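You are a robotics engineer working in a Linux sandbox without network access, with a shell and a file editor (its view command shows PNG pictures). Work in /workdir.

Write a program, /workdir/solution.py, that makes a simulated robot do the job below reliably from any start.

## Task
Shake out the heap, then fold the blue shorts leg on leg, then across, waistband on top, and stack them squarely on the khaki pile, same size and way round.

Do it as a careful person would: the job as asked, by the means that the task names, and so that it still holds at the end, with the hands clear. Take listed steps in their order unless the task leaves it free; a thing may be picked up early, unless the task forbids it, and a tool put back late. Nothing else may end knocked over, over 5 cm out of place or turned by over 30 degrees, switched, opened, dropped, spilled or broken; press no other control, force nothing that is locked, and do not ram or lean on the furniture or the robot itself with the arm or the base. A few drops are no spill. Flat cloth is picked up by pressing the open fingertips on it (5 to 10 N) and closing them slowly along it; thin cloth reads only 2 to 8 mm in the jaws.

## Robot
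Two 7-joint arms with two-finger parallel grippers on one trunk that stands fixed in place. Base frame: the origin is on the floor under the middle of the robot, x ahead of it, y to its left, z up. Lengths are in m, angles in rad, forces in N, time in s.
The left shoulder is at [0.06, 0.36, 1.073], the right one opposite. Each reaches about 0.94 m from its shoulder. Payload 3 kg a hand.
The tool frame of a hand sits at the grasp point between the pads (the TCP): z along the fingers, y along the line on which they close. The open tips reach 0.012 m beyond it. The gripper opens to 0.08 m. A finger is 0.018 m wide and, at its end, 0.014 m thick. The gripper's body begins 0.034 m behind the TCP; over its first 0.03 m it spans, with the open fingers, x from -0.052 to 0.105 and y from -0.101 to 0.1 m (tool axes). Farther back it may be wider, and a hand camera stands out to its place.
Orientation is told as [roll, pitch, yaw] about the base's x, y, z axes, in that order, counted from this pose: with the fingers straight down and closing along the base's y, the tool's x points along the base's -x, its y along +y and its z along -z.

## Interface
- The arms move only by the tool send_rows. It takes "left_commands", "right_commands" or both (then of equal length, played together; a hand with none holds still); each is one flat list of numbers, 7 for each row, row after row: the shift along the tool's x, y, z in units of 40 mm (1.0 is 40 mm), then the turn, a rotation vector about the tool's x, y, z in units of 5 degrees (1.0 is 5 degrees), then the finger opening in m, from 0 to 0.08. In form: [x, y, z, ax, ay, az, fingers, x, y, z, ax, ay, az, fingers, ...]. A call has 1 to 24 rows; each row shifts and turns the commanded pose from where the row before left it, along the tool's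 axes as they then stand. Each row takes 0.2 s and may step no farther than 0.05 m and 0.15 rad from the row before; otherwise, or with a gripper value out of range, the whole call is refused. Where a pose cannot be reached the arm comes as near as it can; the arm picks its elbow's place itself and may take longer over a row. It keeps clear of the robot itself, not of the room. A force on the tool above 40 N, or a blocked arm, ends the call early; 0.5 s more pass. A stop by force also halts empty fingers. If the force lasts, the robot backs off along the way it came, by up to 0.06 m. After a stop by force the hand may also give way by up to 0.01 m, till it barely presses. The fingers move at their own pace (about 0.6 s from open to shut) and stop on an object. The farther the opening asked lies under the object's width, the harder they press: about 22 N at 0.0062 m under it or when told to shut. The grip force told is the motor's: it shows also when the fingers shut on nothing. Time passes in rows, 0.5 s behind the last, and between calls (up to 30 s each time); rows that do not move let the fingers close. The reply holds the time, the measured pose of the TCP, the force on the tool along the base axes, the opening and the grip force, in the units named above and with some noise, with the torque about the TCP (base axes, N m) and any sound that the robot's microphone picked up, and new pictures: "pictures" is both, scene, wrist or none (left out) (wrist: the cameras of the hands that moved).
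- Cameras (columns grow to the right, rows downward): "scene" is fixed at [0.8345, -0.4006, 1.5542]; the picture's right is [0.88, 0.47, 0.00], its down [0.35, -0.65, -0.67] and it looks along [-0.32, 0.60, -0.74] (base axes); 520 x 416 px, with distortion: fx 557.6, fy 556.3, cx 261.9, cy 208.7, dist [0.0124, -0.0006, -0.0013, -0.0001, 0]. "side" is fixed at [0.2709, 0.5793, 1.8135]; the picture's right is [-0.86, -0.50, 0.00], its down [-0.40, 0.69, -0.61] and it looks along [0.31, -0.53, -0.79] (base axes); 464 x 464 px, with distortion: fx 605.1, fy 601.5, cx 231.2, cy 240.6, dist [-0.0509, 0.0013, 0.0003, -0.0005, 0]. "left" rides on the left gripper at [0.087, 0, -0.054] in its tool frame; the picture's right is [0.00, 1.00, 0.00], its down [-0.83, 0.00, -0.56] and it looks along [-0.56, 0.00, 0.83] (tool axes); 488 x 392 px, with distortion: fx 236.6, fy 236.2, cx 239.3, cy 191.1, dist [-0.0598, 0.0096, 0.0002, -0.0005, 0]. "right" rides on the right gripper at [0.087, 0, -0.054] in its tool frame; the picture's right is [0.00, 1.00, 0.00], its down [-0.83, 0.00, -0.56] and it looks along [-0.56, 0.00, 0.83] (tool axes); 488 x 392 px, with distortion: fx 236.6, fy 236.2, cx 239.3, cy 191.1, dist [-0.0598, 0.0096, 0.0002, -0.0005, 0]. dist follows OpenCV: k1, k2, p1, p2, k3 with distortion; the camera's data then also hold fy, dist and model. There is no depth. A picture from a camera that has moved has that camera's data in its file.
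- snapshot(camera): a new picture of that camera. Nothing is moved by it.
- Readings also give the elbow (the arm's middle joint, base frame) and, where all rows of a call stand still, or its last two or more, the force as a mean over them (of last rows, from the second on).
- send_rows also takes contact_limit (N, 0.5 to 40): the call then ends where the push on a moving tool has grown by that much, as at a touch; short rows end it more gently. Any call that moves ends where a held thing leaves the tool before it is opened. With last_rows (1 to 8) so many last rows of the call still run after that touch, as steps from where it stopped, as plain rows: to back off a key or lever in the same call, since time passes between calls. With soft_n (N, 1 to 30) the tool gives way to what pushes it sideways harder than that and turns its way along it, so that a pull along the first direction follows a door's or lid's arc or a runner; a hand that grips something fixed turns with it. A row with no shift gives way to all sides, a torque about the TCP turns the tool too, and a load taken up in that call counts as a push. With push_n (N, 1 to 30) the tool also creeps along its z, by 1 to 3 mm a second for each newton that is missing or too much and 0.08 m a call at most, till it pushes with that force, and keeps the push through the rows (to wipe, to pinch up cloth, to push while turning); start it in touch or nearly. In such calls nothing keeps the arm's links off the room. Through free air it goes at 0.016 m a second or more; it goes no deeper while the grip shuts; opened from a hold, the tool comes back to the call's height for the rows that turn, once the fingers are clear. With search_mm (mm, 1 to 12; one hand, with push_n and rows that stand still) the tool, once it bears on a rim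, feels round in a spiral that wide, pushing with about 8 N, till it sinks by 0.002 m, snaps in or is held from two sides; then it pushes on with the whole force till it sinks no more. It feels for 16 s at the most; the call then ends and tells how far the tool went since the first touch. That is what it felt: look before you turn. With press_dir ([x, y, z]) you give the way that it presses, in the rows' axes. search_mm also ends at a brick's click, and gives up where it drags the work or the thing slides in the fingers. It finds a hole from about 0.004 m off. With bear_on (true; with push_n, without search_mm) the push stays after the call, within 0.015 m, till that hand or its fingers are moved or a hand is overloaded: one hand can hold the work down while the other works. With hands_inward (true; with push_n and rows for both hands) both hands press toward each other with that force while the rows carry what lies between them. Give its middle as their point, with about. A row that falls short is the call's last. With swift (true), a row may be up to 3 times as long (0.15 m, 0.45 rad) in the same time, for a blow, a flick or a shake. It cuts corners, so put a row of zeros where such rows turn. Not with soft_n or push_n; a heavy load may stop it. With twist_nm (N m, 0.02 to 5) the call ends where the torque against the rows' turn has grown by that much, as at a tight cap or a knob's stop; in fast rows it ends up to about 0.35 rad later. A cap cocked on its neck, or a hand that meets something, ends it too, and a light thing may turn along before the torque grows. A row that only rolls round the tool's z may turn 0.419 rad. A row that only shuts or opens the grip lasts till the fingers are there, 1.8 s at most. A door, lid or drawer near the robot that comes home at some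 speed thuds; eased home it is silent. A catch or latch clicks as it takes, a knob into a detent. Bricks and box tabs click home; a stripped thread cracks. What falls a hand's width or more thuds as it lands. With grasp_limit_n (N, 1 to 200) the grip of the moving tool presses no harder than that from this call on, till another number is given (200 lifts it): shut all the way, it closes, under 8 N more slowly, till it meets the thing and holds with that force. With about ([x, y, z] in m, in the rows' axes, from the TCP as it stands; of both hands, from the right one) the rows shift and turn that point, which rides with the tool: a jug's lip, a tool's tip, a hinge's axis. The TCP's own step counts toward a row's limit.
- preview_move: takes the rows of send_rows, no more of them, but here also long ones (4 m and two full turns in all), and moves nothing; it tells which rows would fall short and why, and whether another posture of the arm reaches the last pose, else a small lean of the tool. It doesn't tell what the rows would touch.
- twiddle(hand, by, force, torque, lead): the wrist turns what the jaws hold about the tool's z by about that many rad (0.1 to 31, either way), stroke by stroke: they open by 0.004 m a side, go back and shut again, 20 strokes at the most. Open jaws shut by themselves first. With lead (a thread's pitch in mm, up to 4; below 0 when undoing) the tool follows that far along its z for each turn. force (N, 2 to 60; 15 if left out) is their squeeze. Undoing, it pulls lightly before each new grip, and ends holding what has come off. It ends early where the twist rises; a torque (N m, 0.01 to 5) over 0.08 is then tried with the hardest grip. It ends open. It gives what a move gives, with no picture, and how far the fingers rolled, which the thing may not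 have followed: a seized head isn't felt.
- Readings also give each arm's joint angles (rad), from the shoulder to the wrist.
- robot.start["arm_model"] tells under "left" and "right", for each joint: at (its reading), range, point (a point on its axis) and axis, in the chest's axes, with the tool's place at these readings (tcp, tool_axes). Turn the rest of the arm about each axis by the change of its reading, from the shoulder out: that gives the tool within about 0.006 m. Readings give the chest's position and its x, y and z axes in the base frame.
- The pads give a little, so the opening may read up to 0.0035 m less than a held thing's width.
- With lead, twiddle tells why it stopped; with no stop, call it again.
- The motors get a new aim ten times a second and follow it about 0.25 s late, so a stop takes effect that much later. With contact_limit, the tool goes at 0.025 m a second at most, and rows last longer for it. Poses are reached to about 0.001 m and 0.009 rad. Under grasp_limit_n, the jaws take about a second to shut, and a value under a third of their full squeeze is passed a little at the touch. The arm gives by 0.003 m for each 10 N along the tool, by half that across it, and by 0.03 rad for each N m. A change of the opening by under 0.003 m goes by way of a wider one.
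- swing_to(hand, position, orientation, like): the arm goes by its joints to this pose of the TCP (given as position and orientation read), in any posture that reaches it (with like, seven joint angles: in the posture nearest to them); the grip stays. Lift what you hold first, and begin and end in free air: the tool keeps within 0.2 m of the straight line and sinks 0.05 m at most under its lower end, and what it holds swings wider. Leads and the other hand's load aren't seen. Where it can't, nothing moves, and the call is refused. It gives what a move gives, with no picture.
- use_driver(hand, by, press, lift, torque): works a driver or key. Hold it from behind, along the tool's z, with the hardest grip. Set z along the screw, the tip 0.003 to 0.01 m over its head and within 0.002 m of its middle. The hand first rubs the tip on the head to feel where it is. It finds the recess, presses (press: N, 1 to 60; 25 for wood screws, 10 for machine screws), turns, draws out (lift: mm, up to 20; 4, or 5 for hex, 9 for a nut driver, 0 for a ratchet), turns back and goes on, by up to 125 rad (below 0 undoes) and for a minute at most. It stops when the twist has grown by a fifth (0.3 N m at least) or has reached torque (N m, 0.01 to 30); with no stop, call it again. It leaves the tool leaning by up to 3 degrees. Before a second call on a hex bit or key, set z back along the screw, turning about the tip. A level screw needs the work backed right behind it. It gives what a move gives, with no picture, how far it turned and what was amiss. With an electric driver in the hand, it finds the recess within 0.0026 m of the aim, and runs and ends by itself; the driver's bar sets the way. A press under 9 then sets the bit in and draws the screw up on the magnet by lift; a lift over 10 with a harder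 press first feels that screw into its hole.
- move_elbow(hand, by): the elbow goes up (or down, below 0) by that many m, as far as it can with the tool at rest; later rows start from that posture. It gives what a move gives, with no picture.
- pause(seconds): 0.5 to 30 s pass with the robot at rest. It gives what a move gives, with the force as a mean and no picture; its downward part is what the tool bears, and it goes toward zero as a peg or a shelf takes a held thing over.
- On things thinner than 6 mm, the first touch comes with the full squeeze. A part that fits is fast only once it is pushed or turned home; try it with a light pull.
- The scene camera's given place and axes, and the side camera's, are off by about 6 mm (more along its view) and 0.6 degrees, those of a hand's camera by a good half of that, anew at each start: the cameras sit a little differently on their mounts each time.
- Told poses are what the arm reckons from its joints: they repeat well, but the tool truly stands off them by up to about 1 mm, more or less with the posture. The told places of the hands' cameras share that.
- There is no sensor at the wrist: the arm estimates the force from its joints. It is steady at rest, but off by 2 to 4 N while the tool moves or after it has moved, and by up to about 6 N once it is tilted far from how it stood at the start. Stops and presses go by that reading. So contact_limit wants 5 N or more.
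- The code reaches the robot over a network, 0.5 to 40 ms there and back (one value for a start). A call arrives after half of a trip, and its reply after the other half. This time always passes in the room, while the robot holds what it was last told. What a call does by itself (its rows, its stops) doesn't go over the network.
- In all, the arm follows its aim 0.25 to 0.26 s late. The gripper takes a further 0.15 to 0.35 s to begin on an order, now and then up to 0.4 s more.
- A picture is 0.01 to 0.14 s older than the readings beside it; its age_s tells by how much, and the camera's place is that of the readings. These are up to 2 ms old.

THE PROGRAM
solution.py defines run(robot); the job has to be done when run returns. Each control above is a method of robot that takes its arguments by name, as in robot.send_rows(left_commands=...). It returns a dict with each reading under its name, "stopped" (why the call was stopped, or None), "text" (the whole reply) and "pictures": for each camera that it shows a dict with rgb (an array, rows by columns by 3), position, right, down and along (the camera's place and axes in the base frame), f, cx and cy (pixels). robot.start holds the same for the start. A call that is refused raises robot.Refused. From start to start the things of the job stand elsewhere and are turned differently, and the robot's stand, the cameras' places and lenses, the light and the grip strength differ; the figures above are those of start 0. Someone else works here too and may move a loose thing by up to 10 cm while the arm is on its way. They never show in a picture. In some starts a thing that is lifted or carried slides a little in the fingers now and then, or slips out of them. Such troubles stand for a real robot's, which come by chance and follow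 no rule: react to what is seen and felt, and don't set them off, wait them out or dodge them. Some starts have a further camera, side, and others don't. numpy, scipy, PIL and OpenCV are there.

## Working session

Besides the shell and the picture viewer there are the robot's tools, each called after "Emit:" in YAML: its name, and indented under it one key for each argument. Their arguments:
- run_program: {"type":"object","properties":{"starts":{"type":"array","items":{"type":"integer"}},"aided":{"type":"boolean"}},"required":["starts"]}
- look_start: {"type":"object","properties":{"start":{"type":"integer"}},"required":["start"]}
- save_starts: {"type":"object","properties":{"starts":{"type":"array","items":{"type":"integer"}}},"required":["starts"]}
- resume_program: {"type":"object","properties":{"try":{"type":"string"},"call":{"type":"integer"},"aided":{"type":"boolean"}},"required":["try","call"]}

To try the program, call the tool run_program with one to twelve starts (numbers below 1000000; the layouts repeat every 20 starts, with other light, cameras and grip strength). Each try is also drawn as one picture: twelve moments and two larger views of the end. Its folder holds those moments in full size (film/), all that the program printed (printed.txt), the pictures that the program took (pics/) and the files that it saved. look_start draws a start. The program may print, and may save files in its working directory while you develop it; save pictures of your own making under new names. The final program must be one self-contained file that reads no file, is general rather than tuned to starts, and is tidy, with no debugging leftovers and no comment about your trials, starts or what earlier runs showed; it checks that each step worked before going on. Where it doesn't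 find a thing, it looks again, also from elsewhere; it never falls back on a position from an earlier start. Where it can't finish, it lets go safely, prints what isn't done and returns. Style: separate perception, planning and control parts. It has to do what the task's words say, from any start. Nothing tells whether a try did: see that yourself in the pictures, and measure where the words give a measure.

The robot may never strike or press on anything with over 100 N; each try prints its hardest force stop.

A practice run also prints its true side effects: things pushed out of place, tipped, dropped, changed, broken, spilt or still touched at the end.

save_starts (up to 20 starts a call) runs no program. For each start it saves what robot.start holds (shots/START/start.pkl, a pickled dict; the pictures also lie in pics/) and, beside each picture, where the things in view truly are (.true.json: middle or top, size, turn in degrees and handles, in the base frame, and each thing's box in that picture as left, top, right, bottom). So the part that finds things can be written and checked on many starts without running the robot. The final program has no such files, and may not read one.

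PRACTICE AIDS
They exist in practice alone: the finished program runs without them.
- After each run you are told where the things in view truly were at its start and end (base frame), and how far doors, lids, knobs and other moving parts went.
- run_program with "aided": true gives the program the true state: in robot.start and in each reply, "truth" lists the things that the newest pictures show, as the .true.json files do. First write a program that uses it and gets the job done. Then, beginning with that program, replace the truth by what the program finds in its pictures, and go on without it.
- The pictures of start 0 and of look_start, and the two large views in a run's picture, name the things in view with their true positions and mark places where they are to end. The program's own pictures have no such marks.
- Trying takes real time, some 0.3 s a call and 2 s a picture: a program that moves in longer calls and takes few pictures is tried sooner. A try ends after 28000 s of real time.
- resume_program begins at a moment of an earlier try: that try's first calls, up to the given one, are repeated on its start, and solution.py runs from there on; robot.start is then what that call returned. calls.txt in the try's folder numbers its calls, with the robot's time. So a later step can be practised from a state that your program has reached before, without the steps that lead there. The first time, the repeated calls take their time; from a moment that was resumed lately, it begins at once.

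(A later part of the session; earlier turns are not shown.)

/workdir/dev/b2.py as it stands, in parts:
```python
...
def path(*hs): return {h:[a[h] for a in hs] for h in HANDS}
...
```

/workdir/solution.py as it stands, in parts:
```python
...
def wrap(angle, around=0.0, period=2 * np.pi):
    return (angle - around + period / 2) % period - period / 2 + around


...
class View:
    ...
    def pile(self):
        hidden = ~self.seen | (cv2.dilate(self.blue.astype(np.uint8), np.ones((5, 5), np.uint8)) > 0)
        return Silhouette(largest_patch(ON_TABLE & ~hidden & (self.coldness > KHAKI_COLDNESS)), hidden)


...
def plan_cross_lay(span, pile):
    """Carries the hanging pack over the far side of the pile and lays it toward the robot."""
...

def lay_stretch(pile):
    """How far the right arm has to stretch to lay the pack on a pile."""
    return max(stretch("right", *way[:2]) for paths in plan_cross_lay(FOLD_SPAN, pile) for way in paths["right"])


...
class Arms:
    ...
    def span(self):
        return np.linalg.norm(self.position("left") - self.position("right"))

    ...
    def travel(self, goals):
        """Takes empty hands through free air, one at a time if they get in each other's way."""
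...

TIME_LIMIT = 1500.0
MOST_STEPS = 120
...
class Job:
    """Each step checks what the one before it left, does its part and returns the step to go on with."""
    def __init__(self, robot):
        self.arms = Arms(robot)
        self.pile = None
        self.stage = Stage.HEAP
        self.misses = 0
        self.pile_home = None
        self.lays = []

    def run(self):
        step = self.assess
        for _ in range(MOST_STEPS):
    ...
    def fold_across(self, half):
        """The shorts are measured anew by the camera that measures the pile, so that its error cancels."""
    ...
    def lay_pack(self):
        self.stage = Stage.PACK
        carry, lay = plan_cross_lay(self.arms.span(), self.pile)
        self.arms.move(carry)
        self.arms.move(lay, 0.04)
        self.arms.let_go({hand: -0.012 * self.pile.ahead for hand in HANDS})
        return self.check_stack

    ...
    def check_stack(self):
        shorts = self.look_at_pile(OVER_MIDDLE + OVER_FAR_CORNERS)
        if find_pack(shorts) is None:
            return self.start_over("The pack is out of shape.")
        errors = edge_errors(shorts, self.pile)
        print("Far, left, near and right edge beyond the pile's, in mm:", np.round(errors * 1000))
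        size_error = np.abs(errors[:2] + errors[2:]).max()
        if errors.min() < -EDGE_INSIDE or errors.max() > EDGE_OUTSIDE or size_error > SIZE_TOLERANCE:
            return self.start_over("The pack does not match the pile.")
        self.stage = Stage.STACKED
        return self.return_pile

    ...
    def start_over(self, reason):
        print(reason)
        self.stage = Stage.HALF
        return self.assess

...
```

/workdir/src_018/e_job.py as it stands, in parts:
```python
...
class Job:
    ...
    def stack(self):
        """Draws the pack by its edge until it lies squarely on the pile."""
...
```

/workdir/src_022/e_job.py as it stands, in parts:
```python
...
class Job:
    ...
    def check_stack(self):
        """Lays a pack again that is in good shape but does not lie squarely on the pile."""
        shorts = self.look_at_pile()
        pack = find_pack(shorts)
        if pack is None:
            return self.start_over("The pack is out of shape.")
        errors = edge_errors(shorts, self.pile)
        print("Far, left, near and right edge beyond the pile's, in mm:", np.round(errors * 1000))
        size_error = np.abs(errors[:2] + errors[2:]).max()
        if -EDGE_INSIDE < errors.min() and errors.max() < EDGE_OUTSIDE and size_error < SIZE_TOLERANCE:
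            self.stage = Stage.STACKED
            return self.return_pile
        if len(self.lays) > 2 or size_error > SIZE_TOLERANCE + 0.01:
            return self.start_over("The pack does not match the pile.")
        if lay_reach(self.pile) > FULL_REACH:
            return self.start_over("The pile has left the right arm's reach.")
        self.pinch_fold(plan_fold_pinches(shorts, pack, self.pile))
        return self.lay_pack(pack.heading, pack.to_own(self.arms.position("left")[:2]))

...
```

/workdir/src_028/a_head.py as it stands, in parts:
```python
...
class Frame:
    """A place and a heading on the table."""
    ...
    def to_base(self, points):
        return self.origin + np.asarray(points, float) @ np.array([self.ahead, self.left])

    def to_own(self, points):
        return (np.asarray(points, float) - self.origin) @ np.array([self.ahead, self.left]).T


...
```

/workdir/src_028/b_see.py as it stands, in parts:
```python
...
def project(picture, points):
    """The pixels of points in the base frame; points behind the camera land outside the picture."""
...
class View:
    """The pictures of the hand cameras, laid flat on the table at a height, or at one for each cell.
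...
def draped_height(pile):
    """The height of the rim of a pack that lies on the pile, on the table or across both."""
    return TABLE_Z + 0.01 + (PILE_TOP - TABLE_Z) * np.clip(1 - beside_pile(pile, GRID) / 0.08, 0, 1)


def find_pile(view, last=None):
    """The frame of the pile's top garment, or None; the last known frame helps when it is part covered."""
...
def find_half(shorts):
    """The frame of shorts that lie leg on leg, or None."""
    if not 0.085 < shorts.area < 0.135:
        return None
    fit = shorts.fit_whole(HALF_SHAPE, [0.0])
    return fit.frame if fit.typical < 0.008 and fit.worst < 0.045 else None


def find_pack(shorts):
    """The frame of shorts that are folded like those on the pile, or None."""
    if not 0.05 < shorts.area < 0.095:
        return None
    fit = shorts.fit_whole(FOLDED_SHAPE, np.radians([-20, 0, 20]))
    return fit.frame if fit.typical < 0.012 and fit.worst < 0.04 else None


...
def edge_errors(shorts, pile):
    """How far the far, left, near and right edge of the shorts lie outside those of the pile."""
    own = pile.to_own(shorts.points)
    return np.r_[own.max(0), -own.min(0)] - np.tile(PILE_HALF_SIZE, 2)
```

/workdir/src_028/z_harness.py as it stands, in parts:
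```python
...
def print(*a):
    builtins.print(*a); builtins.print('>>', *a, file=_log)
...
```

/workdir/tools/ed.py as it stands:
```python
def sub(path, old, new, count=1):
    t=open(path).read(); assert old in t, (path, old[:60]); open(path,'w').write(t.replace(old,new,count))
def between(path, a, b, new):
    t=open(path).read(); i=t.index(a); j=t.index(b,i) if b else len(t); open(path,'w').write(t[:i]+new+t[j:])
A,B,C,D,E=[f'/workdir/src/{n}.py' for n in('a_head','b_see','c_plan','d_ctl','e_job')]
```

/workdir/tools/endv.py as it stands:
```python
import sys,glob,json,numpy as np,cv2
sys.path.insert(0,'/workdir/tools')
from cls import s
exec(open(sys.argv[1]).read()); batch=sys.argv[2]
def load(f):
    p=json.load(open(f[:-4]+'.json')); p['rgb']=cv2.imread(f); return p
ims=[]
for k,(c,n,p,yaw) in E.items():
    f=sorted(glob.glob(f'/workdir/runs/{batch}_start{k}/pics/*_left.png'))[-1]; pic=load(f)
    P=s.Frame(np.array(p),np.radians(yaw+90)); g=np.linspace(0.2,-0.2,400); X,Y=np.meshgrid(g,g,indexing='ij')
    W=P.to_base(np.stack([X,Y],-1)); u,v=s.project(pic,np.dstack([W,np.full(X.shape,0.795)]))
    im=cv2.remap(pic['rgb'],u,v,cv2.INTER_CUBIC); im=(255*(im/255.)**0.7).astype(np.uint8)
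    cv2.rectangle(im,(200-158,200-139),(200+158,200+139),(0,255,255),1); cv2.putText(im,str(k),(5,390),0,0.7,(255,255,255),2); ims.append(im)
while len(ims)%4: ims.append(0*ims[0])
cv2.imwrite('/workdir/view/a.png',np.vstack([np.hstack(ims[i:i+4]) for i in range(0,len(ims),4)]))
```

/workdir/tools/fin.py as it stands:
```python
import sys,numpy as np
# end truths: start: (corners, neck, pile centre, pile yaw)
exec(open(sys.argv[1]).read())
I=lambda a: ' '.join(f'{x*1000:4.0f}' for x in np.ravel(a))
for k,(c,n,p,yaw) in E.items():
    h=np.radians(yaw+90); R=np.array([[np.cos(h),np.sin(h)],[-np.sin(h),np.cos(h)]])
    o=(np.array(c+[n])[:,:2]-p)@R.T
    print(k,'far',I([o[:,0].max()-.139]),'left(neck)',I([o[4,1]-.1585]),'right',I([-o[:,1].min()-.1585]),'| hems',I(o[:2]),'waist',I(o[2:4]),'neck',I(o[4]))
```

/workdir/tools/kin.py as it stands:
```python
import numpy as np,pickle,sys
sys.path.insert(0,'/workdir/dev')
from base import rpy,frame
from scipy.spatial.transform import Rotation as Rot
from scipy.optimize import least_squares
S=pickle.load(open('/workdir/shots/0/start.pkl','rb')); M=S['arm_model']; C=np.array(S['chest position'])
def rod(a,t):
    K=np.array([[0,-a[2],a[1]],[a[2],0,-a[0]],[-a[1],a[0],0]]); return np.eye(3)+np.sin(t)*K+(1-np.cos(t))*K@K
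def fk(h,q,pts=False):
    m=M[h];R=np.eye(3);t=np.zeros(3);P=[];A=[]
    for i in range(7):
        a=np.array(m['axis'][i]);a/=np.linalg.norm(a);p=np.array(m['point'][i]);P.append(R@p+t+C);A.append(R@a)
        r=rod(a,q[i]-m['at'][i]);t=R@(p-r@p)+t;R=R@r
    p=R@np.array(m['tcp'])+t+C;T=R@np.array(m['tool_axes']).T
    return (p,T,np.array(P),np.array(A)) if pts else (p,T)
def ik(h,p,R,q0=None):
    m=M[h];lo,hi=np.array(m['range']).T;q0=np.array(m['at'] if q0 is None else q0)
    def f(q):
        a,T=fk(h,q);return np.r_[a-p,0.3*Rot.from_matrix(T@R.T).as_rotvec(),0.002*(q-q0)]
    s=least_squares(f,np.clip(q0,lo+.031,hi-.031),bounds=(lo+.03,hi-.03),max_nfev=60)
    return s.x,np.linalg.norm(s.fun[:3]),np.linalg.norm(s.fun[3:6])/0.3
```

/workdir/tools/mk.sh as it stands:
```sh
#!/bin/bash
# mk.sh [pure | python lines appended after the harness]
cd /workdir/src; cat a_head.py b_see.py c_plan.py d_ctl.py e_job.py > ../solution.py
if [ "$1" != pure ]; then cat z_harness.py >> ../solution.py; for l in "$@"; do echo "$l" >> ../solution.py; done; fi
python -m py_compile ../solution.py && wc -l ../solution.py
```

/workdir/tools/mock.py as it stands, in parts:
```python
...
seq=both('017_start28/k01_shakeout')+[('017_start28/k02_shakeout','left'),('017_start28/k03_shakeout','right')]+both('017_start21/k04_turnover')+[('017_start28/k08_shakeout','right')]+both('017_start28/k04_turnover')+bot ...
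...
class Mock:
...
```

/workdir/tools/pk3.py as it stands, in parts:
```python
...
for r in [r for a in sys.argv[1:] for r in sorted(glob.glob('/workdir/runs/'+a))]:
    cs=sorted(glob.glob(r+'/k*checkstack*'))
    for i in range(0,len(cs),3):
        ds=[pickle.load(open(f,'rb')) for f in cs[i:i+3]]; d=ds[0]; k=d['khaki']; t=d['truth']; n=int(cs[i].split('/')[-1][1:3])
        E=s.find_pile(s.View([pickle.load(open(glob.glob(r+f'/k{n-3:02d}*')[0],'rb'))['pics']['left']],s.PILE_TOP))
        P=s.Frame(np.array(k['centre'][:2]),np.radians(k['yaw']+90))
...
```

```bash
cd /workdir; cat > /tmp/off.py <<'E'
import sys; sys.path.insert(0,'/workdir/tools')
from cls import *
I=lambda a: ' '.join(f'{x*1000:4.0f}' for x in a)
for r in sorted(glob.glob('/workdir/runs/02[58]_*')):
    cs=sorted(glob.glob(r+'/k*checkstack*'))
    for i in range(0,len(cs),3):
        ds=[pickle.load(open(f,'rb')) for f in cs[i:i+3]]; n=int(cs[i].split('/')[-1][1:3])
        E=s.find_pile(s.View([pickle.load(open(glob.glob(r+f'/k{n-3:02d}*')[0],'rb'))['pics']['left']],s.PILE_TOP))
        sh=s.View([x['pics']['left'] for x in ds],s.draped_height(E)).shorts; e=s.edge_errors(sh,E); p=s.find_pack(sh)
        print(r[-12:],I(e),'| half diff',I((e[:2]-e[2:])/2),'| fit',I(E.to_own(p.origin)) if p else None, round(np.degrees(p.heading-E.heading),1) if p else '')
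E
python /tmp/off.py
```

```text
/025_start78   -2   -6    4    3 | half diff   -3   -4 | fit    1   -5 -0.2
/025_start79   -2    2    2   -4 | half diff   -2    3 | fit    4    4 2.6
/025_start80   -7   -4    2    3 | half diff   -5   -4 | fit    3   -3 0.8
/025_start81   -4   -7   14   14 | half diff   -9  -10 | fit   -5   -7 -0.5
/025_start82   -3   -5    8   -5 | half diff   -5    0 | fit    4   -5 2.6
/025_start83   -6   -6   13    7 | half diff   -9   -6 | fit   -7   -4 1.6
/025_start84   -3   -7   11  -12 | half diff   -7    3 | fit   -2   -7 -2.9
/025_start85   -3    1   12   18 | half diff   -8   -9 | fit   -6   -0 1.2
/025_start85   -3   -1    8   -4 | half diff   -5    1 | fit    1    1 3.3
/025_start86    8   -5    7   -1 | half diff    0   -2 | fit    3   -3 2.8
/025_start87   -2  -13    7   -5 | half diff   -5   -4 | fit   -3   -7 -0.2
/025_start88    7   -5    6   -2 | half diff    1   -2 | fit    5   -7 3.3
/025_start89   -3   -6   12   -2 | half diff   -7   -2 | fit    3   -3 0.6
028_start102    5   15   -6  -12 | half diff    5   13 | fit   13    8 8.6
028_start102   13   19   -6  -12 | half diff   10   15 | fit   18   12 8.3
028_start103   -5   -4   -0   -9 | half diff   -2    2 | fit    4   -2 -0.2
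028_start104   -6   -6    2   -6 | half diff   -4   -0 | fit    4   -2 0.5
028_start105    0    5    2   -3 | half diff   -1    4 | fit    5    2 4.7
/028_start78   -2    5   -2    7 | half diff    0   -1 | fit    7    7 1.2
/028_start86   -1   -6    2    3 | half diff   -2   -5 | fit    3   -3 1.1
/028_start87   -2    4    9   -4 | half diff   -6    4 | fit   -1    2 5.0
/028_start89  -12   -4   10   -4 | half diff  -11   -0 | fit   -6   -2 1.3
/028_start90  -13    7    9  -15 | half diff  -11   11 | fit   -3    5 3.4
/028_start91    2   -5   -0   -2 | half diff    1   -2 | fit    3   -1 0.9
/028_start92   -2    7    3  -12 | half diff   -2    9 | fit    4    5 3.2
```

```bash
cd /workdir; python - <<'E'
import sys; sys.path.insert(0,'/workdir/tools')
from cls import *
import cv2
I=lambda a: ' '.join(f'{x*1000:4.0f}' for x in np.ravel(a))
ims=[]
for r,n in (('028_start102',10),('028_start102',26),('028_start103',11),('028_start91',11)):
    r='/workdir/runs/'+r; n=n if '102' in r else int(sorted(glob.glob(r+'/k*checkstack*'))[0].split('/')[-1][1:3])
    g=lambda m: pickle.load(open(glob.glob(r+f'/k{m:02d}*')[0],'rb'))
    E=s.find_pile(s.View([g(n-3)['pics']['left']],s.PILE_TOP)); 
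    T=lambda d: s.Frame(np.array(d['khaki']['centre'][:2]),np.radians(d['khaki']['yaw']+90))
    P0,P=T(g(n-3)),T(g(n)); print(r[-3:],'est',E.origin.round(3),round(np.degrees(E.heading),1),'true before',P0.origin,np.degrees(P0.heading),'after',P.origin,np.degrees(P.heading))
    sh=s.View([g(n-2)['pics']['left'],g(n-1)['pics']['left']]).shorts; H=s.find_half(sh); t=g(n-1)['truth']
    print('   half',H.origin.round(3),round(np.degrees(H.heading),1),'corners',I(H.to_own(np.array(t['own_corners']+[t['neck']])[:,:2])))
    for F,pic,z,off in ((H,g(n-2)['pics']['left'],0.756,(-0.23,-0.14)),(P,g(n)['pics']['left'],0.795,(0,0))):
        a=np.linspace(0.27,-0.27,450); X,Y=np.meshgrid(a+off[0],a+off[1],indexing='ij'); W=F.to_base(np.stack([X,Y],-1)); u,v=s.project(pic,np.dstack([W,np.full(X.shape,z)]))
        im=cv2.remap(pic['rgb'],u,v,cv2.INTER_CUBIC)[...,::-1].copy(); im=(255*(im/255.)**0.7).astype(np.uint8)
        px=lambda q:(int((0.27+off[1]-q[1])/0.0012),int((0.27+off[0]-q[0])/0.0012))
        cv2.polylines(im,[np.array([px(q) for q in (s.HALF_SHAPE if F is H else s.FOLDED_SHAPE)])],True,(0,255,255),1); ims.append(im)
cv2.imwrite('/workdir/view/a.png',np.vstack([np.hstack(ims[0::2]),np.hstack(ims[1::2])]))
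E
awk '/^STEP fold_across/{p=1} /^STEP check_stack/{p=0} p' runs/028_start102/log.txt | grep -v "^   q\|SHELF\|KEEP" | cut -c1-170
```

```text
102 est [0.496 0.439] -12.7 true before [0.489 0.436] -12.000000000000002 after [0.489 0.436] -12.000000000000002
   half [0.811 0.138] -1.7 corners -467 -276 -442 -262   -5 -173    1 -187   -3   -7
102 est [0.496 0.439] -12.6 true before [0.487 0.435] -13.0 after [0.487 0.435] -13.0
   half [0.799 0.14 ] 2.1 corners -465 -302 -440 -230   -8 -180    0 -182    0   -9
103 est [0.51  0.418] -13.4 true before [0.508 0.422] -13.0 after [0.508 0.422] -13.0
   half [0.779 0.147] -2.2 corners -464 -299 -449 -253  -10 -183   -4 -181   -4   -9
t91 est [0.545 0.397] -12.1 true before [0.544 0.402] -12.000000000000002 after [0.544 0.402] -12.000000000000002
   half [0.798 0.134] -0.0 corners -428 -266 -460 -302   -5 -174   -6 -176    9    0
STEP fold_across after call 63 t 149.5
#64 send 5r real 2 t 151.8 L[0.5196, 0.0158, 1.1176] g0.08 F[-1.6, -0.8, -0.9] R[0.4191, -0.3394, 1.1006] g0.0795 F[0.3, 0.3, 1.3]
#66 send 3r real 2 t 153.1 L[0.5866, 0.0115, 1.1168] g0.08 F[-1.1, 0.4, -0.9] R[0.4195, -0.3398, 1.1003] g0.0795 F[0.3, 0.6, -0.3]
#68 send 7r real 3 t 155.3 L[0.5296, 0.149, 0.9985] g0.08 F[-0.5, -0.7, -0.5] R[0.513, -0.1296, 1.0004] g0.0795 F[0.9, 0.3, 0.3]
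#69 send 6r real 13 t 157.1 L[0.5587, 0.1088, 0.7683] g0.076 F[-2.2, -1.6, 3.9] R[0.5432, -0.0898, 0.7706] g0.0755 F[-0.7, 0.9, 4.8]
   T [[0.339, -0.125, 0.752], [0.367, -0.104, 0.794], [0.8, -0.036, 0.787], [0.806, -0.049, 0.771]] neck [0.808, 0.13, 0.759] open 0.48 top 0.794
#70 send 5r real 26 t 158.6 L[0.5591, 0.1087, 0.767] g0.0757 F[-4.2, -1.2, 10.5] R[0.5429, -0.0897, 0.7692] g0.0757 F[-0.5, 1.1, 8.3]
   T [[0.339, -0.125, 0.752], [0.368, -0.105, 0.794], [0.8, -0.036, 0.787], [0.806, -0.049, 0.771]] neck [0.808, 0.13, 0.759] open 0.48 top 0.794
#71 send 9r real 149 t 165.0 L[0.563, 0.108, 0.7673] g0.009 F[-0.9, 0.4, 8.5] R[0.5408, -0.088, 0.7704] g0.0077 F[0.1, 2.3, 8.4]
   T [[0.362, -0.129, 0.752], [0.383, -0.074, 0.767], [0.779, -0.024, 0.791], [0.791, -0.032, 0.772]] neck [0.78, 0.145, 0.76] open 0.43 top 0.793
#72 send 8r real 61 t 167.3 L[0.5819, 0.1071, 1.0881] g0.0083 F[-0.6, -0.6, -3.4] R[0.5632, -0.0909, 1.0905] g0.0065 F[1.4, 1.0, -0.5]
   T [[0.561, -0.16, 0.882], [0.554, -0.064, 0.909], [0.638, -0.021, 0.859], [0.622, -0.007, 0.834]] neck [0.639, 0.152, 0.869] open 0.11 top 1.105
#73 send 11r real 72 t 170.2 L[0.6527, 0.5215, 1.08] g0.0075 F[-0.5, -2.7, -2.8] R[0.5967, 0.3289, 1.0807] g0.0063 F[1.7, 1.8, -1.9]
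   T [[0.566, 0.29, 0.881], [0.593, 0.35, 0.903], [0.701, 0.378, 0.865], [0.689, 0.395, 0.836]] neck [0.726, 0.552, 0.869] open 0.11 top 1.093
#74 send 13r real 78 t 173.4 L[0.4154, 0.5758, 0.8184] g0.0075 F[1.1, -0.3, -1.4] R[0.3623, 0.3813, 0.8168] g0.006 F[3.1, -0.6, 0.6]
   T [[0.516, 0.283, 0.784], [0.532, 0.349, 0.79], [0.608, 0.403, 0.809], [0.632, 0.407, 0.803]] neck [0.638, 0.581, 0.792] open 0.28 top 0.833
#75 send 5r real 23 t 175.8 L[0.4046, 0.5776, 0.9262] g0.08 F[-1.2, -0.6, -1.4] R[0.3505, 0.3839, 0.9251] g0.08 F[2.9, -0.3, 1.0]
   T [[0.516, 0.283, 0.784], [0.533, 0.35, 0.789], [0.609, 0.403, 0.808], [0.633, 0.407, 0.802]] neck [0.638, 0.581, 0.79] open 0.3 top 0.823
STEP fold_across after call 179 t 425.6
#180 send 5r real 3 t 428.4 L[0.5145, 0.0077, 1.121] g0.08 F[-1.7, -1.4, 0.1] R[0.4196, -0.3377, 1.0996] g0.0798 F[1.4, 1.3, 0.6]
#182 send 3r real 2 t 430.4 L[0.5849, 0.0099, 1.1206] g0.08 F[-1.5, -0.5, -0.3] R[0.4193, -0.339, 1.1001] g0.0798 F[0.7, -0.5, 0.1]
#184 send 7r real 3 t 432.7 L[0.5192, 0.1377, 1.0011] g0.08 F[-1.3, -2.9, 0.0] R[0.5157, -0.1475, 1.0] g0.0798 F[2.2, 0.6, 0.9]
#185 send 6r real 17 t 435.1 L[0.5488, 0.0971, 0.7694] g0.076 F[-1.0, -0.7, 0.0] R[0.5468, -0.107, 0.7703] g0.076 F[3.4, 0.3, 3.2]
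   T [[0.346, -0.178, 0.75], [0.37, -0.105, 0.773], [0.798, -0.04, 0.787], [0.806, -0.041, 0.759]] neck [0.8, 0.131, 0.763] open 0.48 top 0.787
#186 send 5r real 18 t 436.7 L[0.5495, 0.0965, 0.7673] g0.076 F[-2.6, -0.8, 7.7] R[0.5467, -0.1067, 0.7683] g0.076 F[1.3, -1.3, 8.3]
   T [[0.346, -0.179, 0.751], [0.371, -0.105, 0.774], [0.798, -0.04, 0.787], [0.806, -0.041, 0.759]] neck [0.8, 0.131, 0.763] open 0.48 top 0.787
#187 send 9r real 64 t 441.2 L[0.552, 0.0962, 0.7684] g0.0115 F[-1.9, -0.4, 0.7] R[0.5452, -0.1062, 0.7696] g0.0112 F[2.5, -0.4, 2.9]
    | stopped in row 6 (left hand): the held thing left the tool; the commanded pose is now the measured one
   T [[0.367, -0.174, 0.754], [0.396, -0.098, 0.773], [0.784, -0.02, 0.789], [0.796, -0.025, 0.761]] neck [0.773, 0.148, 0.764] open 0.44 top 0.789
#188 send 4r real 29 t 443.4 L[0.5537, 0.0958, 0.7674] g0.0083 F[-4.3, 0.5, 7.9] R[0.544, -0.1058, 0.7679] g0.008 F[1.2, 2.4, 8.9]
   T [[0.366, -0.172, 0.755], [0.397, -0.097, 0.773], [0.785, -0.02, 0.79], [0.796, -0.025, 0.761]] neck [0.773, 0.148, 0.764] open 0.44 top 0.79
#189 send 8r real 33 t 445.6 L[0.572, 0.0969, 1.0879] g0.0077 F[-1.6, -1.2, -3.2] R[0.5691, -0.1068, 1.0884] g0.0077 F[0.6, 1.0, -1.1]
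   T [[0.563, -0.161, 0.88], [0.513, -0.113, 0.917], [0.642, -0.015, 0.85], [0.601, -0.017, 0.826]] neck [0.642, 0.131, 0.858] open 0.1 top 1.104
#190 send 12r real 39 t 448.6 L[0.6498, 0.5217, 1.079] g0.0075 F[-0.1, -3.0, -3.8] R[0.598, 0.3244, 1.0806] g0.0067 F[-0.1, 1.6, -1.6]
   T [[0.602, 0.263, 0.88], [0.558, 0.309, 0.907], [0.699, 0.387, 0.853], [0.66, 0.4, 0.824]] neck [0.737, 0.534, 0.856] open 0.1 top 1.092
#191 send 13r real 43 t 451.9 L[0.4137, 0.5739, 0.8165] g0.0075 F[1.2, -1.4, -1.7] R[0.3625, 0.3767, 0.817] g0.0065 F[3.2, 0.7, -0.2]
   T [[0.536, 0.278, 0.786], [0.508, 0.332, 0.784], [0.625, 0.413, 0.817], [0.64, 0.41, 0.789]] neck [0.647, 0.585, 0.795] open 0.29 top 0.831
#192 send 5r real 16 t 454.8 L[0.4032, 0.5763, 0.9246] g0.0795 F[-1.4, -0.1, -1.6] R[0.351, 0.3792, 0.9243] g0.0795 F[1.3, 0.1, 0.4]
   T [[0.536, 0.278, 0.785], [0.508, 0.332, 0.784], [0.626, 0.411, 0.816], [0.64, 0.41, 0.788]] neck [0.648, 0.586, 0.786] open 0.3 top 0.822
```

View /workdir/view/a.png

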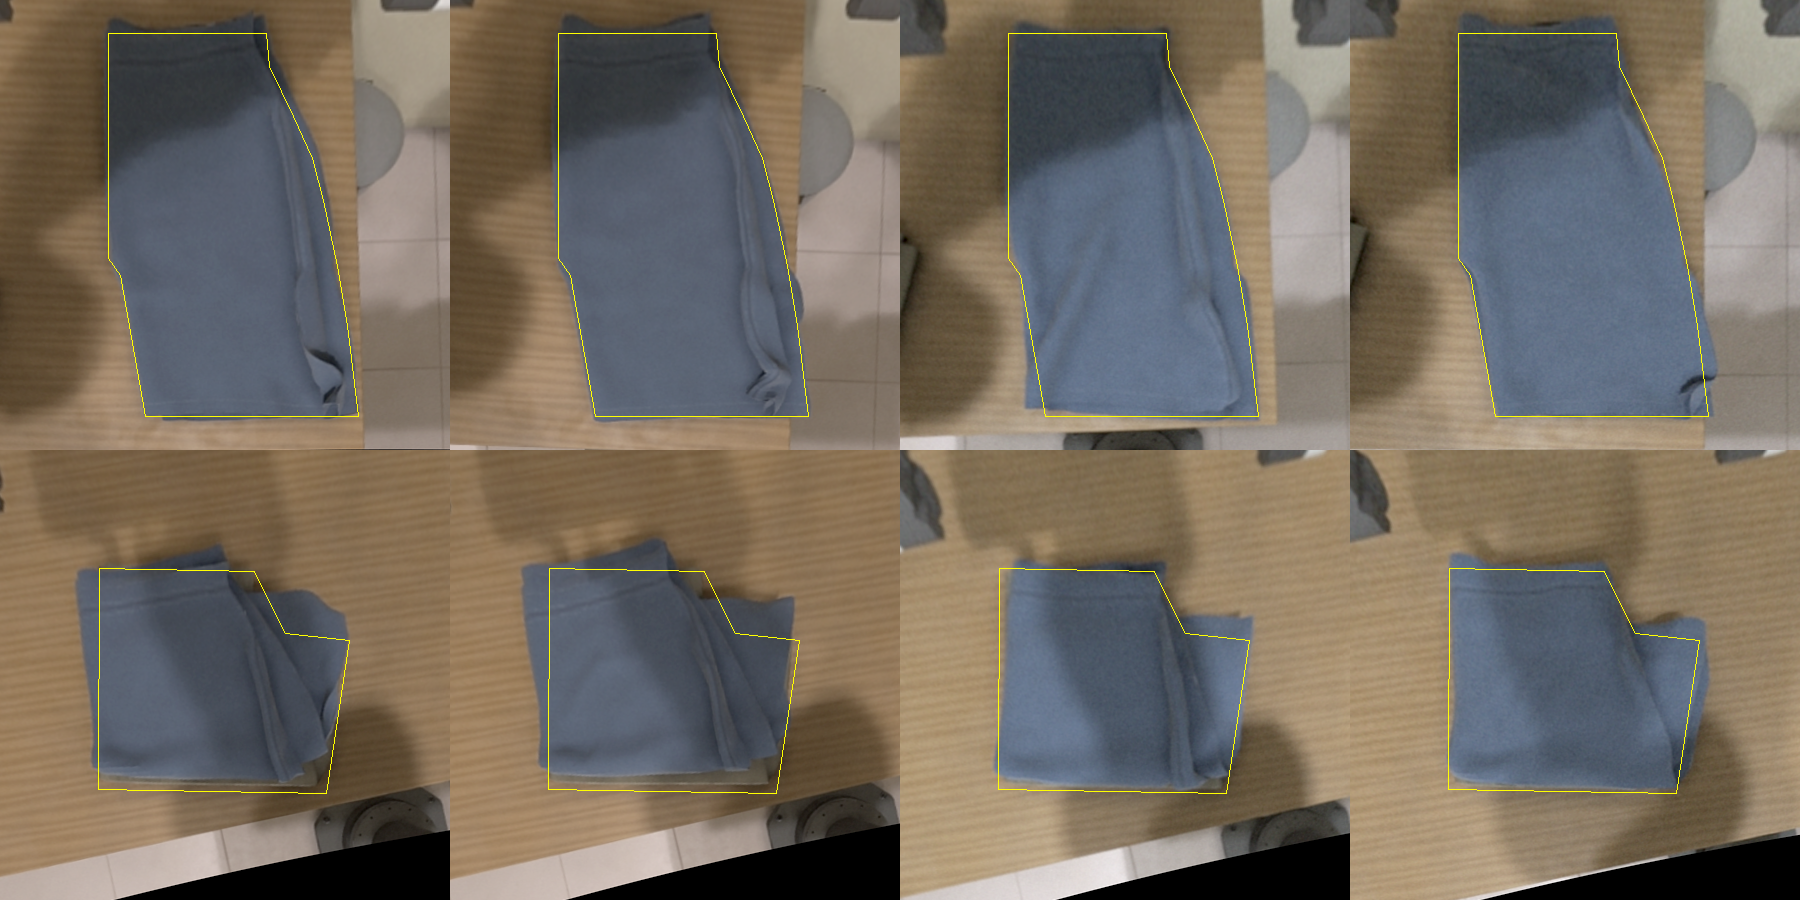

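```bash
cd /workdir; python - <<'E'
import sys; sys.path.insert(0,'tools')
from ed import *
sub(C,'''def lay_stretch(pile):''','''def plan_lay_correction(pack, pile):
    """The shift and turn that make up for half of a near miss; a wide miss tells nothing about the aim."""
    miss = np.r_[pile.to_own(pack.origin), wrap(pack.heading - pile.heading)]
    return -miss / 2 if (np.abs(miss) < [0.025, 0.025, 0.2]).all() else np.zeros(3)


def lay_stretch(pile):''')
sub(E,'''        self.lays = []

    def run(self):''','''        self.lays = []
        self.correction = np.zeros(3)

    def run(self):''')
sub(E,'''        carry, lay = plan_cross_lay(self.arms.span(), self.pile)
''','''        aim = Frame(self.pile.to_base(self.correction[:2]), self.pile.heading + self.correction[2])
        carry, lay = plan_cross_lay(self.arms.span(), aim)
''')
sub(E,'''        if find_pack(shorts) is None:
            return self.start_over("The pack is out''','''        pack = find_pack(shorts)
        if pack is None:
            return self.start_over("The pack is out''')
sub(E,'''            return self.start_over("The pack does not match the pile.")''','''            self.correction += plan_lay_correction(pack, self.pile)
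            return self.start_over("The pack does not match the pile.")''')
sub(E,'TIME_LIMIT = 1500.0','TIME_LIMIT = 1300.0')
E
cat > /tmp/t.py <<'E'
import sys; sys.path.insert(0,'/workdir/tools')
src=open('/workdir/tools/mock.py').read().rsplit('mod.run',1)[0]; exec(src)
s=mod
job=s.Job(Mock()); job.pile=s.Frame(np.array([0.496,0.439]),np.radians(-12.7)); job.arms.travel(s.SURVEY)
seq[:]=[(f'028_start102/k{n}_checkstack','left') for n in (10,11,12)]
print('==',job.check_stack().__name__, job.correction)
for c in (job.correction.copy(), -job.correction):
    job.correction=c; job.pile=s.Frame(np.array([0.496,0.439]),np.radians(-12.7))
    sh=s.View(list(P('028_start102/k23_assessHALF').values())).shorts
    seq[:]=[('028_start102/k24_foldacross','left'),('028_start102/k25_foldacross','left')]; print('==',job.fold_across(s.find_half(sh)).__name__); job.arms.travel(s.SURVEY)
E
python /tmp/t.py | grep -E "==|!!|Far|pack|Error|Trace"; tools/mk.sh pure; awk 'length>120' solution.py; python -m pyflakes solution.py 2>/dev/null; cp -r src src_029; cp solution.py pure_029.py
```

```text
Far, left, near and right edge beyond the pile's, in mm: [  5.  15.  -5. -12.]
The pack does not match the pile.
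== assess [-0.00634255 -0.00417879 -0.07459431]
== check_stack
== check_stack
1264 ../solution.py
```

Emit:
run_program:
  starts: [106,107,108,109,110,111,112,113,114,115,116,117]
  aided: false

```text
start 106: the program ran to its end; ended at 298 s after 118 calls; force stops 0; side effects: none; picture: runs/029_start106/film.png
truly, at the start (base frame, m): blue work shorts middle [0.557, 0.116, 0.781], its own corners (two of the hem, then the upper outer ends) [[0.603, 0.096, 0.752], [0.589, 0.225, 0.751], [0.473, 0.235, 0.755], [0.457, 0.079, 0.752]], the middle of its top edge [0.53, 0.192, 0.751], 19% lying open
truly, at the end (base frame, m): blue work shorts middle [0.533, 0.603, 0.794], its own corners (two of the hem, then the upper outer ends) [[0.646, 0.45, 0.789], [0.593, 0.488, 0.783], [0.681, 0.588, 0.812], [0.685, 0.573, 0.801]], the middle of its top edge [0.651, 0.749, 0.787], 30% lying open; folded khaki shorts middle [0.549, 0.575, 0.774], turned -83.0 degrees; folded khaki shorts middle [0.542, 0.576, 0.758], turned -85.0 degrees
Far, left, near and right edge beyond the pile's, in mm: [ -5.   1.   4. -11.]
Done: the shorts lie folded on the khaki pile.

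start 107: the program ran to its end; ended at 271 s after 115 calls; force stops 0; side effects: none; picture: runs/029_start107/film.png
truly, at the start (base frame, m): blue work shorts middle [0.557, 0.116, 0.781], its own corners (two of the hem, then the upper outer ends) [[0.603, 0.096, 0.752], [0.589, 0.225, 0.751], [0.473, 0.235, 0.755], [0.457, 0.079, 0.752]], the middle of its top edge [0.53, 0.192, 0.751], 19% lying open; folded khaki shorts middle [0.535, 0.549, 0.774], turned -86.0 degrees
truly, at the end (base frame, m): blue work shorts middle [0.517, 0.563, 0.793], its own corners (two of the hem, then the upper outer ends) [[0.601, 0.39, 0.795], [0.55, 0.43, 0.793], [0.663, 0.532, 0.813], [0.667, 0.532, 0.798]], the middle of its top edge [0.652, 0.704, 0.788], 30% lying open; folded khaki shorts middle [0.536, 0.541, 0.774], turned -87.0 degrees; folded khaki shorts middle [0.528, 0.537, 0.758], turned -90.0 degrees
Far, left, near and right edge beyond the pile's, in mm: [-8.  2.  6. -6.]
Done: the shorts lie folded on the khaki pile.

start 108: the program ran to its end; ended at 303 s after 124 calls; force stops 0; side effects: none; picture: runs/029_start108/film.png
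truly, at the start (base frame, m): blue work shorts middle [0.557, 0.116, 0.781], its own corners (two of the hem, then the upper outer ends) [[0.603, 0.096, 0.752], [0.589, 0.225, 0.751], [0.473, 0.235, 0.755], [0.457, 0.079, 0.752]], the middle of its top edge [0.53, 0.192, 0.751], 19% lying open
truly, at the end (base frame, m): blue work shorts middle [0.481, 0.569, 0.793], its own corners (two of the hem, then the upper outer ends) [[0.563, 0.405, 0.812], [0.528, 0.408, 0.788], [0.626, 0.526, 0.81], [0.624, 0.527, 0.801]], the middle of its top edge [0.625, 0.703, 0.79], 30% lying open; folded khaki shorts middle [0.494, 0.552, 0.774], turned -90.0 degrees; folded khaki shorts middle [0.485, 0.548, 0.758], turned -93.0 degrees
Far, left, near and right edge beyond the pile's, in mm: [-6. -4.  2. -8.]
Done: the shorts lie folded on the khaki pile.

start 109: the program ran to its end; ended at 1173 s after 467 calls; force stops 0; side effects: none; picture: runs/029_start109/film.png
truly, at the start (base frame, m): blue work shorts middle [0.557, 0.116, 0.781], its own corners (two of the hem, then the upper outer ends) [[0.603, 0.096, 0.752], [0.589, 0.225, 0.751], [0.473, 0.235, 0.755], [0.457, 0.079, 0.752]], the middle of its top edge [0.53, 0.192, 0.751], 19% lying open; folded khaki shorts middle [0.509, 0.556, 0.774], turned -97.0 degrees; folded khaki shorts middle [0.503, 0.563, 0.758], turned -99.0 degrees
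truly, at the end (base frame, m): blue work shorts middle [0.484, 0.557, 0.792], its own corners (two of the hem, then the upper outer ends) [[0.517, 0.372, 0.794], [0.513, 0.406, 0.786], [0.609, 0.498, 0.825], [0.636, 0.506, 0.797]], the middle of its top edge [0.651, 0.666, 0.802], 30% lying open; folded khaki shorts middle [0.504, 0.535, 0.774], turned -98.0 degrees; folded khaki shorts middle [0.499, 0.539, 0.758], turned -100.0 degrees
Far, left, near and right edge beyond the pile's, in mm: [  8.  -6.   3. -24.]
The pack does not match the pile.
Far, left, near and right edge beyond the pile's, in mm: [ -4.   0.   8. -26.]
The pack does not match the pile.
Far, left, near and right edge beyond the pile's, in mm: [-11.  -4.  10.   2.]
Done: the shorts lie folded on the khaki pile.

start 110: the program ran to its end; ended at 243 s after 102 calls; force stops 0; side effects: none; picture: runs/029_start110/film.png
truly, at the start (base frame, m): blue work shorts middle [0.553, 0.125, 0.781], its own corners (two of the hem, then the upper outer ends) [[0.506, 0.145, 0.752], [0.521, 0.015, 0.751], [0.637, 0.006, 0.755], [0.652, 0.162, 0.752]], the middle of its top edge [0.58, 0.049, 0.752], 19% lying open; folded khaki shorts middle [0.54, 0.583, 0.774], turned -75.0 degrees; folded khaki shorts middle [0.532, 0.59, 0.758], turned -78.0 degrees
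truly, at the end (base frame, m): blue work shorts middle [0.519, 0.597, 0.793], its own corners (two of the hem, then the upper outer ends) [[0.602, 0.463, 0.788], [0.643, 0.446, 0.789], [0.666, 0.592, 0.806], [0.662, 0.598, 0.808]], the middle of its top edge [0.626, 0.768, 0.804], 31% lying open; folded khaki shorts middle [0.538, 0.579, 0.774], turned -76.0 degrees; folded khaki shorts middle [0.531, 0.585, 0.758], turned -79.0 degrees
Far, left, near and right edge beyond the pile's, in mm: [ 1.  7.  2. -4.]
Done: the shorts lie folded on the khaki pile.

start 111: the program ran to its end; ended at 241 s after 101 calls; force stops 0; side effects: none; picture: runs/029_start111/film.png
truly, at the start (base frame, m): blue work shorts middle [0.553, 0.125, 0.781], its own corners (two of the hem, then the upper outer ends) [[0.506, 0.145, 0.752], [0.521, 0.015, 0.751], [0.637, 0.006, 0.755], [0.652, 0.162, 0.752]], the middle of its top edge [0.58, 0.049, 0.752], 19% lying open
truly, at the end (base frame, m): blue work shorts middle [0.537, 0.554, 0.792], its own corners (two of the hem, then the upper outer ends) [[0.576, 0.421, 0.783], [0.621, 0.378, 0.788], [0.69, 0.533, 0.801], [0.68, 0.536, 0.801]], the middle of its top edge [0.666, 0.707, 0.807], 31% lying open; folded khaki shorts middle [0.553, 0.54, 0.774], turned -82.0 degrees; folded khaki shorts middle [0.547, 0.541, 0.758], turned -85.0 degrees
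Far, left, near and right edge beyond the pile's, in mm: [ 3. -6.  0.  6.]
Done: the shorts lie folded on the khaki pile.

start 112: the program ran to its end; ended at 222 s after 89 calls; force stops 0; side effects: none; picture: runs/029_start112/film.png
truly, at the start (base frame, m): blue work shorts middle [0.553, 0.125, 0.781], its own corners (two of the hem, then the upper outer ends) [[0.506, 0.145, 0.752], [0.521, 0.015, 0.751], [0.637, 0.006, 0.755], [0.652, 0.162, 0.752]], the middle of its top edge [0.58, 0.049, 0.752], 19% lying open
truly, at the end (base frame, m): blue work shorts middle [0.513, 0.602, 0.794], its own corners (two of the hem, then the upper outer ends) [[0.553, 0.448, 0.783], [0.579, 0.417, 0.789], [0.667, 0.559, 0.804], [0.651, 0.561, 0.806]], the middle of its top edge [0.663, 0.739, 0.801], 31% lying open; folded khaki shorts middle [0.531, 0.577, 0.774], turned -90.0 degrees; folded khaki shorts middle [0.523, 0.576, 0.758], turned -93.0 degrees
Far, left, near and right edge beyond the pile's, in mm: [-1.  2.  8.  2.]
Done: the shorts lie folded on the khaki pile.

start 113: the program ran to its end; ended at 288 s after 114 calls; force stops 0; side effects: none; picture: runs/029_start113/film.png
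truly, at the start (base frame, m): blue work shorts middle [0.557, 0.116, 0.781], its own corners (two of the hem, then the upper outer ends) [[0.603, 0.096, 0.752], [0.589, 0.225, 0.751], [0.473, 0.235, 0.755], [0.457, 0.079, 0.752]], the middle of its top edge [0.53, 0.192, 0.751], 19% lying open
truly, at the end (base frame, m): blue work shorts middle [0.532, 0.607, 0.792], its own corners (two of the hem, then the upper outer ends) [[0.621, 0.432, 0.786], [0.588, 0.464, 0.785], [0.685, 0.592, 0.816], [0.694, 0.592, 0.796]], the middle of its top edge [0.657, 0.757, 0.787], 31% lying open; folded khaki shorts middle [0.549, 0.583, 0.774], turned -85.0 degrees; folded khaki shorts middle [0.542, 0.581, 0.758], turned -88.0 degrees
Far, left, near and right edge beyond the pile's, in mm: [5. 7. 2. 5.]
Done: the shorts lie folded on the khaki pile.

start 114: the program ran to its end; ended at 506 s after 205 calls; force stops 0; side effects: none; picture: runs/029_start114/film.png
truly, at the start (base frame, m): blue work shorts middle [0.557, 0.116, 0.781], its own corners (two of the hem, then the upper outer ends) [[0.603, 0.096, 0.752], [0.589, 0.225, 0.751], [0.473, 0.235, 0.755], [0.457, 0.079, 0.752]], the middle of its top edge [0.53, 0.192, 0.751], 19% lying open
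truly, at the end (base frame, m): blue work shorts middle [0.538, 0.59, 0.793], its own corners (two of the hem, then the upper outer ends) [[0.615, 0.421, 0.792], [0.572, 0.473, 0.783], [0.657, 0.546, 0.809], [0.685, 0.564, 0.795]], the middle of its top edge [0.665, 0.727, 0.802], 29% lying open; folded khaki shorts middle [0.547, 0.566, 0.774], turned -90.0 degrees
Far, left, near and right edge beyond the pile's, in mm: [  3.   4.  -8. -19.]
Done: the shorts lie folded on the khaki pile.

start 115: the program ran to its end; ended at 806 s after 314 calls; force stops 0; side effects: none; picture: runs/029_start115/film.png
truly, at the start (base frame, m): blue work shorts middle [0.553, 0.124, 0.781], its own corners (two of the hem, then the upper outer ends) [[0.506, 0.144, 0.752], [0.521, 0.015, 0.751], [0.637, 0.006, 0.755], [0.652, 0.162, 0.752]], the middle of its top edge [0.58, 0.049, 0.752], 19% lying open
truly, at the end (base frame, m): blue work shorts middle [0.507, 0.599, 0.793], its own corners (two of the hem, then the upper outer ends) [[0.566, 0.455, 0.783], [0.591, 0.426, 0.775], [0.654, 0.56, 0.798], [0.646, 0.572, 0.803]], the middle of its top edge [0.646, 0.742, 0.804], 31% lying open; folded khaki shorts middle [0.524, 0.59, 0.774], turned -82.0 degrees; folded khaki shorts middle [0.518, 0.59, 0.758], turned -85.0 degrees
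Far, left, near and right edge beyond the pile's, in mm: [ 11.  22.   3. -19.]
The pack does not match the pile.
Setback: the left hand holds no cloth.
Far, left, near and right edge beyond the pile's, in mm: [ 5. -9.  8. 13.]
Done: the shorts lie folded on the khaki pile.

start 116: the program ran to its end; ended at 268 s after 106 calls; force stops 0; side effects: none; picture: runs/029_start116/film.png
truly, at the start (base frame, m): blue work shorts middle [0.553, 0.125, 0.781], its own corners (two of the hem, then the upper outer ends) [[0.506, 0.145, 0.752], [0.521, 0.015, 0.751], [0.637, 0.006, 0.755], [0.652, 0.162, 0.752]], the middle of its top edge [0.58, 0.049, 0.752], 19% lying open
truly, at the end (base frame, m): blue work shorts middle [0.513, 0.613, 0.793], its own corners (two of the hem, then the upper outer ends) [[0.579, 0.447, 0.786], [0.598, 0.438, 0.789], [0.672, 0.593, 0.791], [0.654, 0.585, 0.802]], the middle of its top edge [0.634, 0.767, 0.802], 30% lying open; folded khaki shorts middle [0.526, 0.587, 0.774], turned -86.0 degrees; folded khaki shorts middle [0.519, 0.584, 0.758], turned -89.0 degrees
Far, left, near and right edge beyond the pile's, in mm: [ 2.  8. -3. -2.]
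Done: the shorts lie folded on the khaki pile.

start 117: the program ran to its end; ended at 259 s after 110 calls; force stops 0; side effects: none; picture: runs/029_start117/film.png
truly, at the start (base frame, m): blue work shorts middle [0.553, 0.125, 0.781], its own corners (two of the hem, then the upper outer ends) [[0.506, 0.145, 0.752], [0.521, 0.015, 0.751], [0.637, 0.006, 0.755], [0.652, 0.162, 0.752]], the middle of its top edge [0.58, 0.049, 0.752], 19% lying open
truly, at the end (base frame, m): blue work shorts middle [0.478, 0.568, 0.793], its own corners (two of the hem, then the upper outer ends) [[0.504, 0.424, 0.788], [0.542, 0.385, 0.79], [0.623, 0.518, 0.8], [0.619, 0.529, 0.804]], the middle of its top edge [0.63, 0.702, 0.806], 31% lying open; folded khaki shorts middle [0.489, 0.548, 0.774], turned -94.0 degrees; folded khaki shorts middle [0.48, 0.55, 0.758], turned -96.0 degrees
The shorts hang in a bunch.
Far, left, near and right edge beyond the pile's, in mm: [2. 2. 4. 0.]
Done: the shorts lie folded on the khaki pile.
```

```bash
cd /workdir; cat > /tmp/E29.py <<'E'
E={106:([[0.646,0.45,0.789],[0.593,0.488,0.783],[0.681,0.588,0.812],[0.685,0.573,0.801]],[0.651,0.749,0.787],[0.549,0.575],-83),
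107:([[0.601,0.39,0.795],[0.55,0.43,0.793],[0.663,0.532,0.813],[0.667,0.532,0.798]],[0.652,0.704,0.788],[0.536,0.541],-87),
108:([[0.563,0.405,0.812],[0.528,0.408,0.788],[0.626,0.526,0.81],[0.624,0.527,0.801]],[0.625,0.703,0.79],[0.494,0.552],-90),
109:([[0.517,0.372,0.794],[0.513,0.406,0.786],[0.609,0.498,0.825],[0.636,0.506,0.797]],[0.651,0.666,0.802],[0.504,0.535],-98),
110:([[0.602,0.463,0.788],[0.643,0.446,0.789],[0.666,0.592,0.806],[0.662,0.598,0.808]],[0.626,0.768,0.804],[0.538,0.579],-76),
111:([[0.576,0.421,0.783],[0.621,0.378,0.788],[0.69,0.533,0.801],[0.68,0.536,0.801]],[0.666,0.707,0.807],[0.553,0.54],-82),
112:([[0.553,0.448,0.783],[0.579,0.417,0.789],[0.667,0.559,0.804],[0.651,0.561,0.806]],[0.663,0.739,0.801],[0.531,0.577],-90),
113:([[0.621,0.432,0.786],[0.588,0.464,0.785],[0.685,0.592,0.816],[0.694,0.592,0.796]],[0.657,0.757,0.787],[0.549,0.583],-85),
114:([[0.615,0.421,0.792],[0.572,0.473,0.783],[0.657,0.546,0.809],[0.685,0.564,0.795]],[0.665,0.727,0.802],[0.547,0.566],-90),
115:([[0.566,0.455,0.783],[0.591,0.426,0.775],[0.654,0.56,0.798],[0.646,0.572,0.803]],[0.646,0.742,0.804],[0.524,0.59],-82),
116:([[0.579,0.447,0.786],[0.598,0.438,0.789],[0.672,0.593,0.791],[0.654,0.585,0.802]],[0.634,0.767,0.802],[0.526,0.587],-86),
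117:([[0.504,0.424,0.788],[0.542,0.385,0.79],[0.623,0.518,0.8],[0.619,0.529,0.804]],[0.63,0.702,0.806],[0.489,0.548],-94)}
E
python tools/fin.py /tmp/E29.py; python tools/endv.py /tmp/E29.py 029; grep -c swing runs/029_*/calls.txt | tr '\n' ' '; cmp solution.py runs/029_start117/solution.py && echo same
```

```text
106 far   -4 left(neck)    2 right  -23 | hems   81 -136   33  -92 waist  133   -3  135  -19 neck  122  160
107 far   -9 left(neck)   -2 right   -4 | hems   57 -154    8 -112 waist  126  -16  130  -16 neck  124  157
108 far   -7 left(neck)   -8 right  -11 | hems   69 -147   34 -144 waist  132  -26  130  -25 neck  131  151
109 far   -4 left(neck)   -8 right    1 | hems   36 -160   27 -126 waist  109  -22  135  -10 neck  127  150
110 far   -8 left(neck)    4 right   -4 | hems   34 -128   70 -154 waist  127  -18  125  -12 neck  131  162
111 far   -4 left(neck)   -9 right   11 | hems    6 -121   45 -170 waist  135  -26  125  -22 neck  135  150
112 far   -3 left(neck)    4 right    1 | hems   22 -129   48 -160 waist  136  -18  120  -16 neck  132  162
113 far    6 left(neck)    5 right   -2 | hems   59 -157   28 -122 waist  136   -3  145   -4 neck  123  164
114 far   -1 left(neck)    3 right  -14 | hems   68 -145   25  -93 waist  110  -20  138   -2 neck  118  161
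115 far    3 left(neck)  -25 right   13 | hems   23 -140   44 -172 waist  125  -48  118  -35 neck  142  134
116 far    7 left(neck)   14 right   -5 | hems   43 -143   61 -154 waist  146   -4  128  -11 neck  120  172
117 far   -3 left(neck)    5 right    0 | hems   24 -123   64 -159 waist  136  -21  131  -10 neck  130  163
runs/029_start106/calls.txt:3 runs/029_start107/calls.txt:2 runs/029_start108/calls.txt:2 runs/029_start109/calls.txt:7 runs/029_start110/calls.txt:2 runs/029_start111/calls.txt:2 runs/029_start112/calls.txt:2 runs/029_start113/calls.txt:2 runs/029_start114/calls.txt:4 runs/029_start115/calls.txt:7 runs/029_start116/calls.txt:2 runs/029_start117/calls.txt:2 same
```

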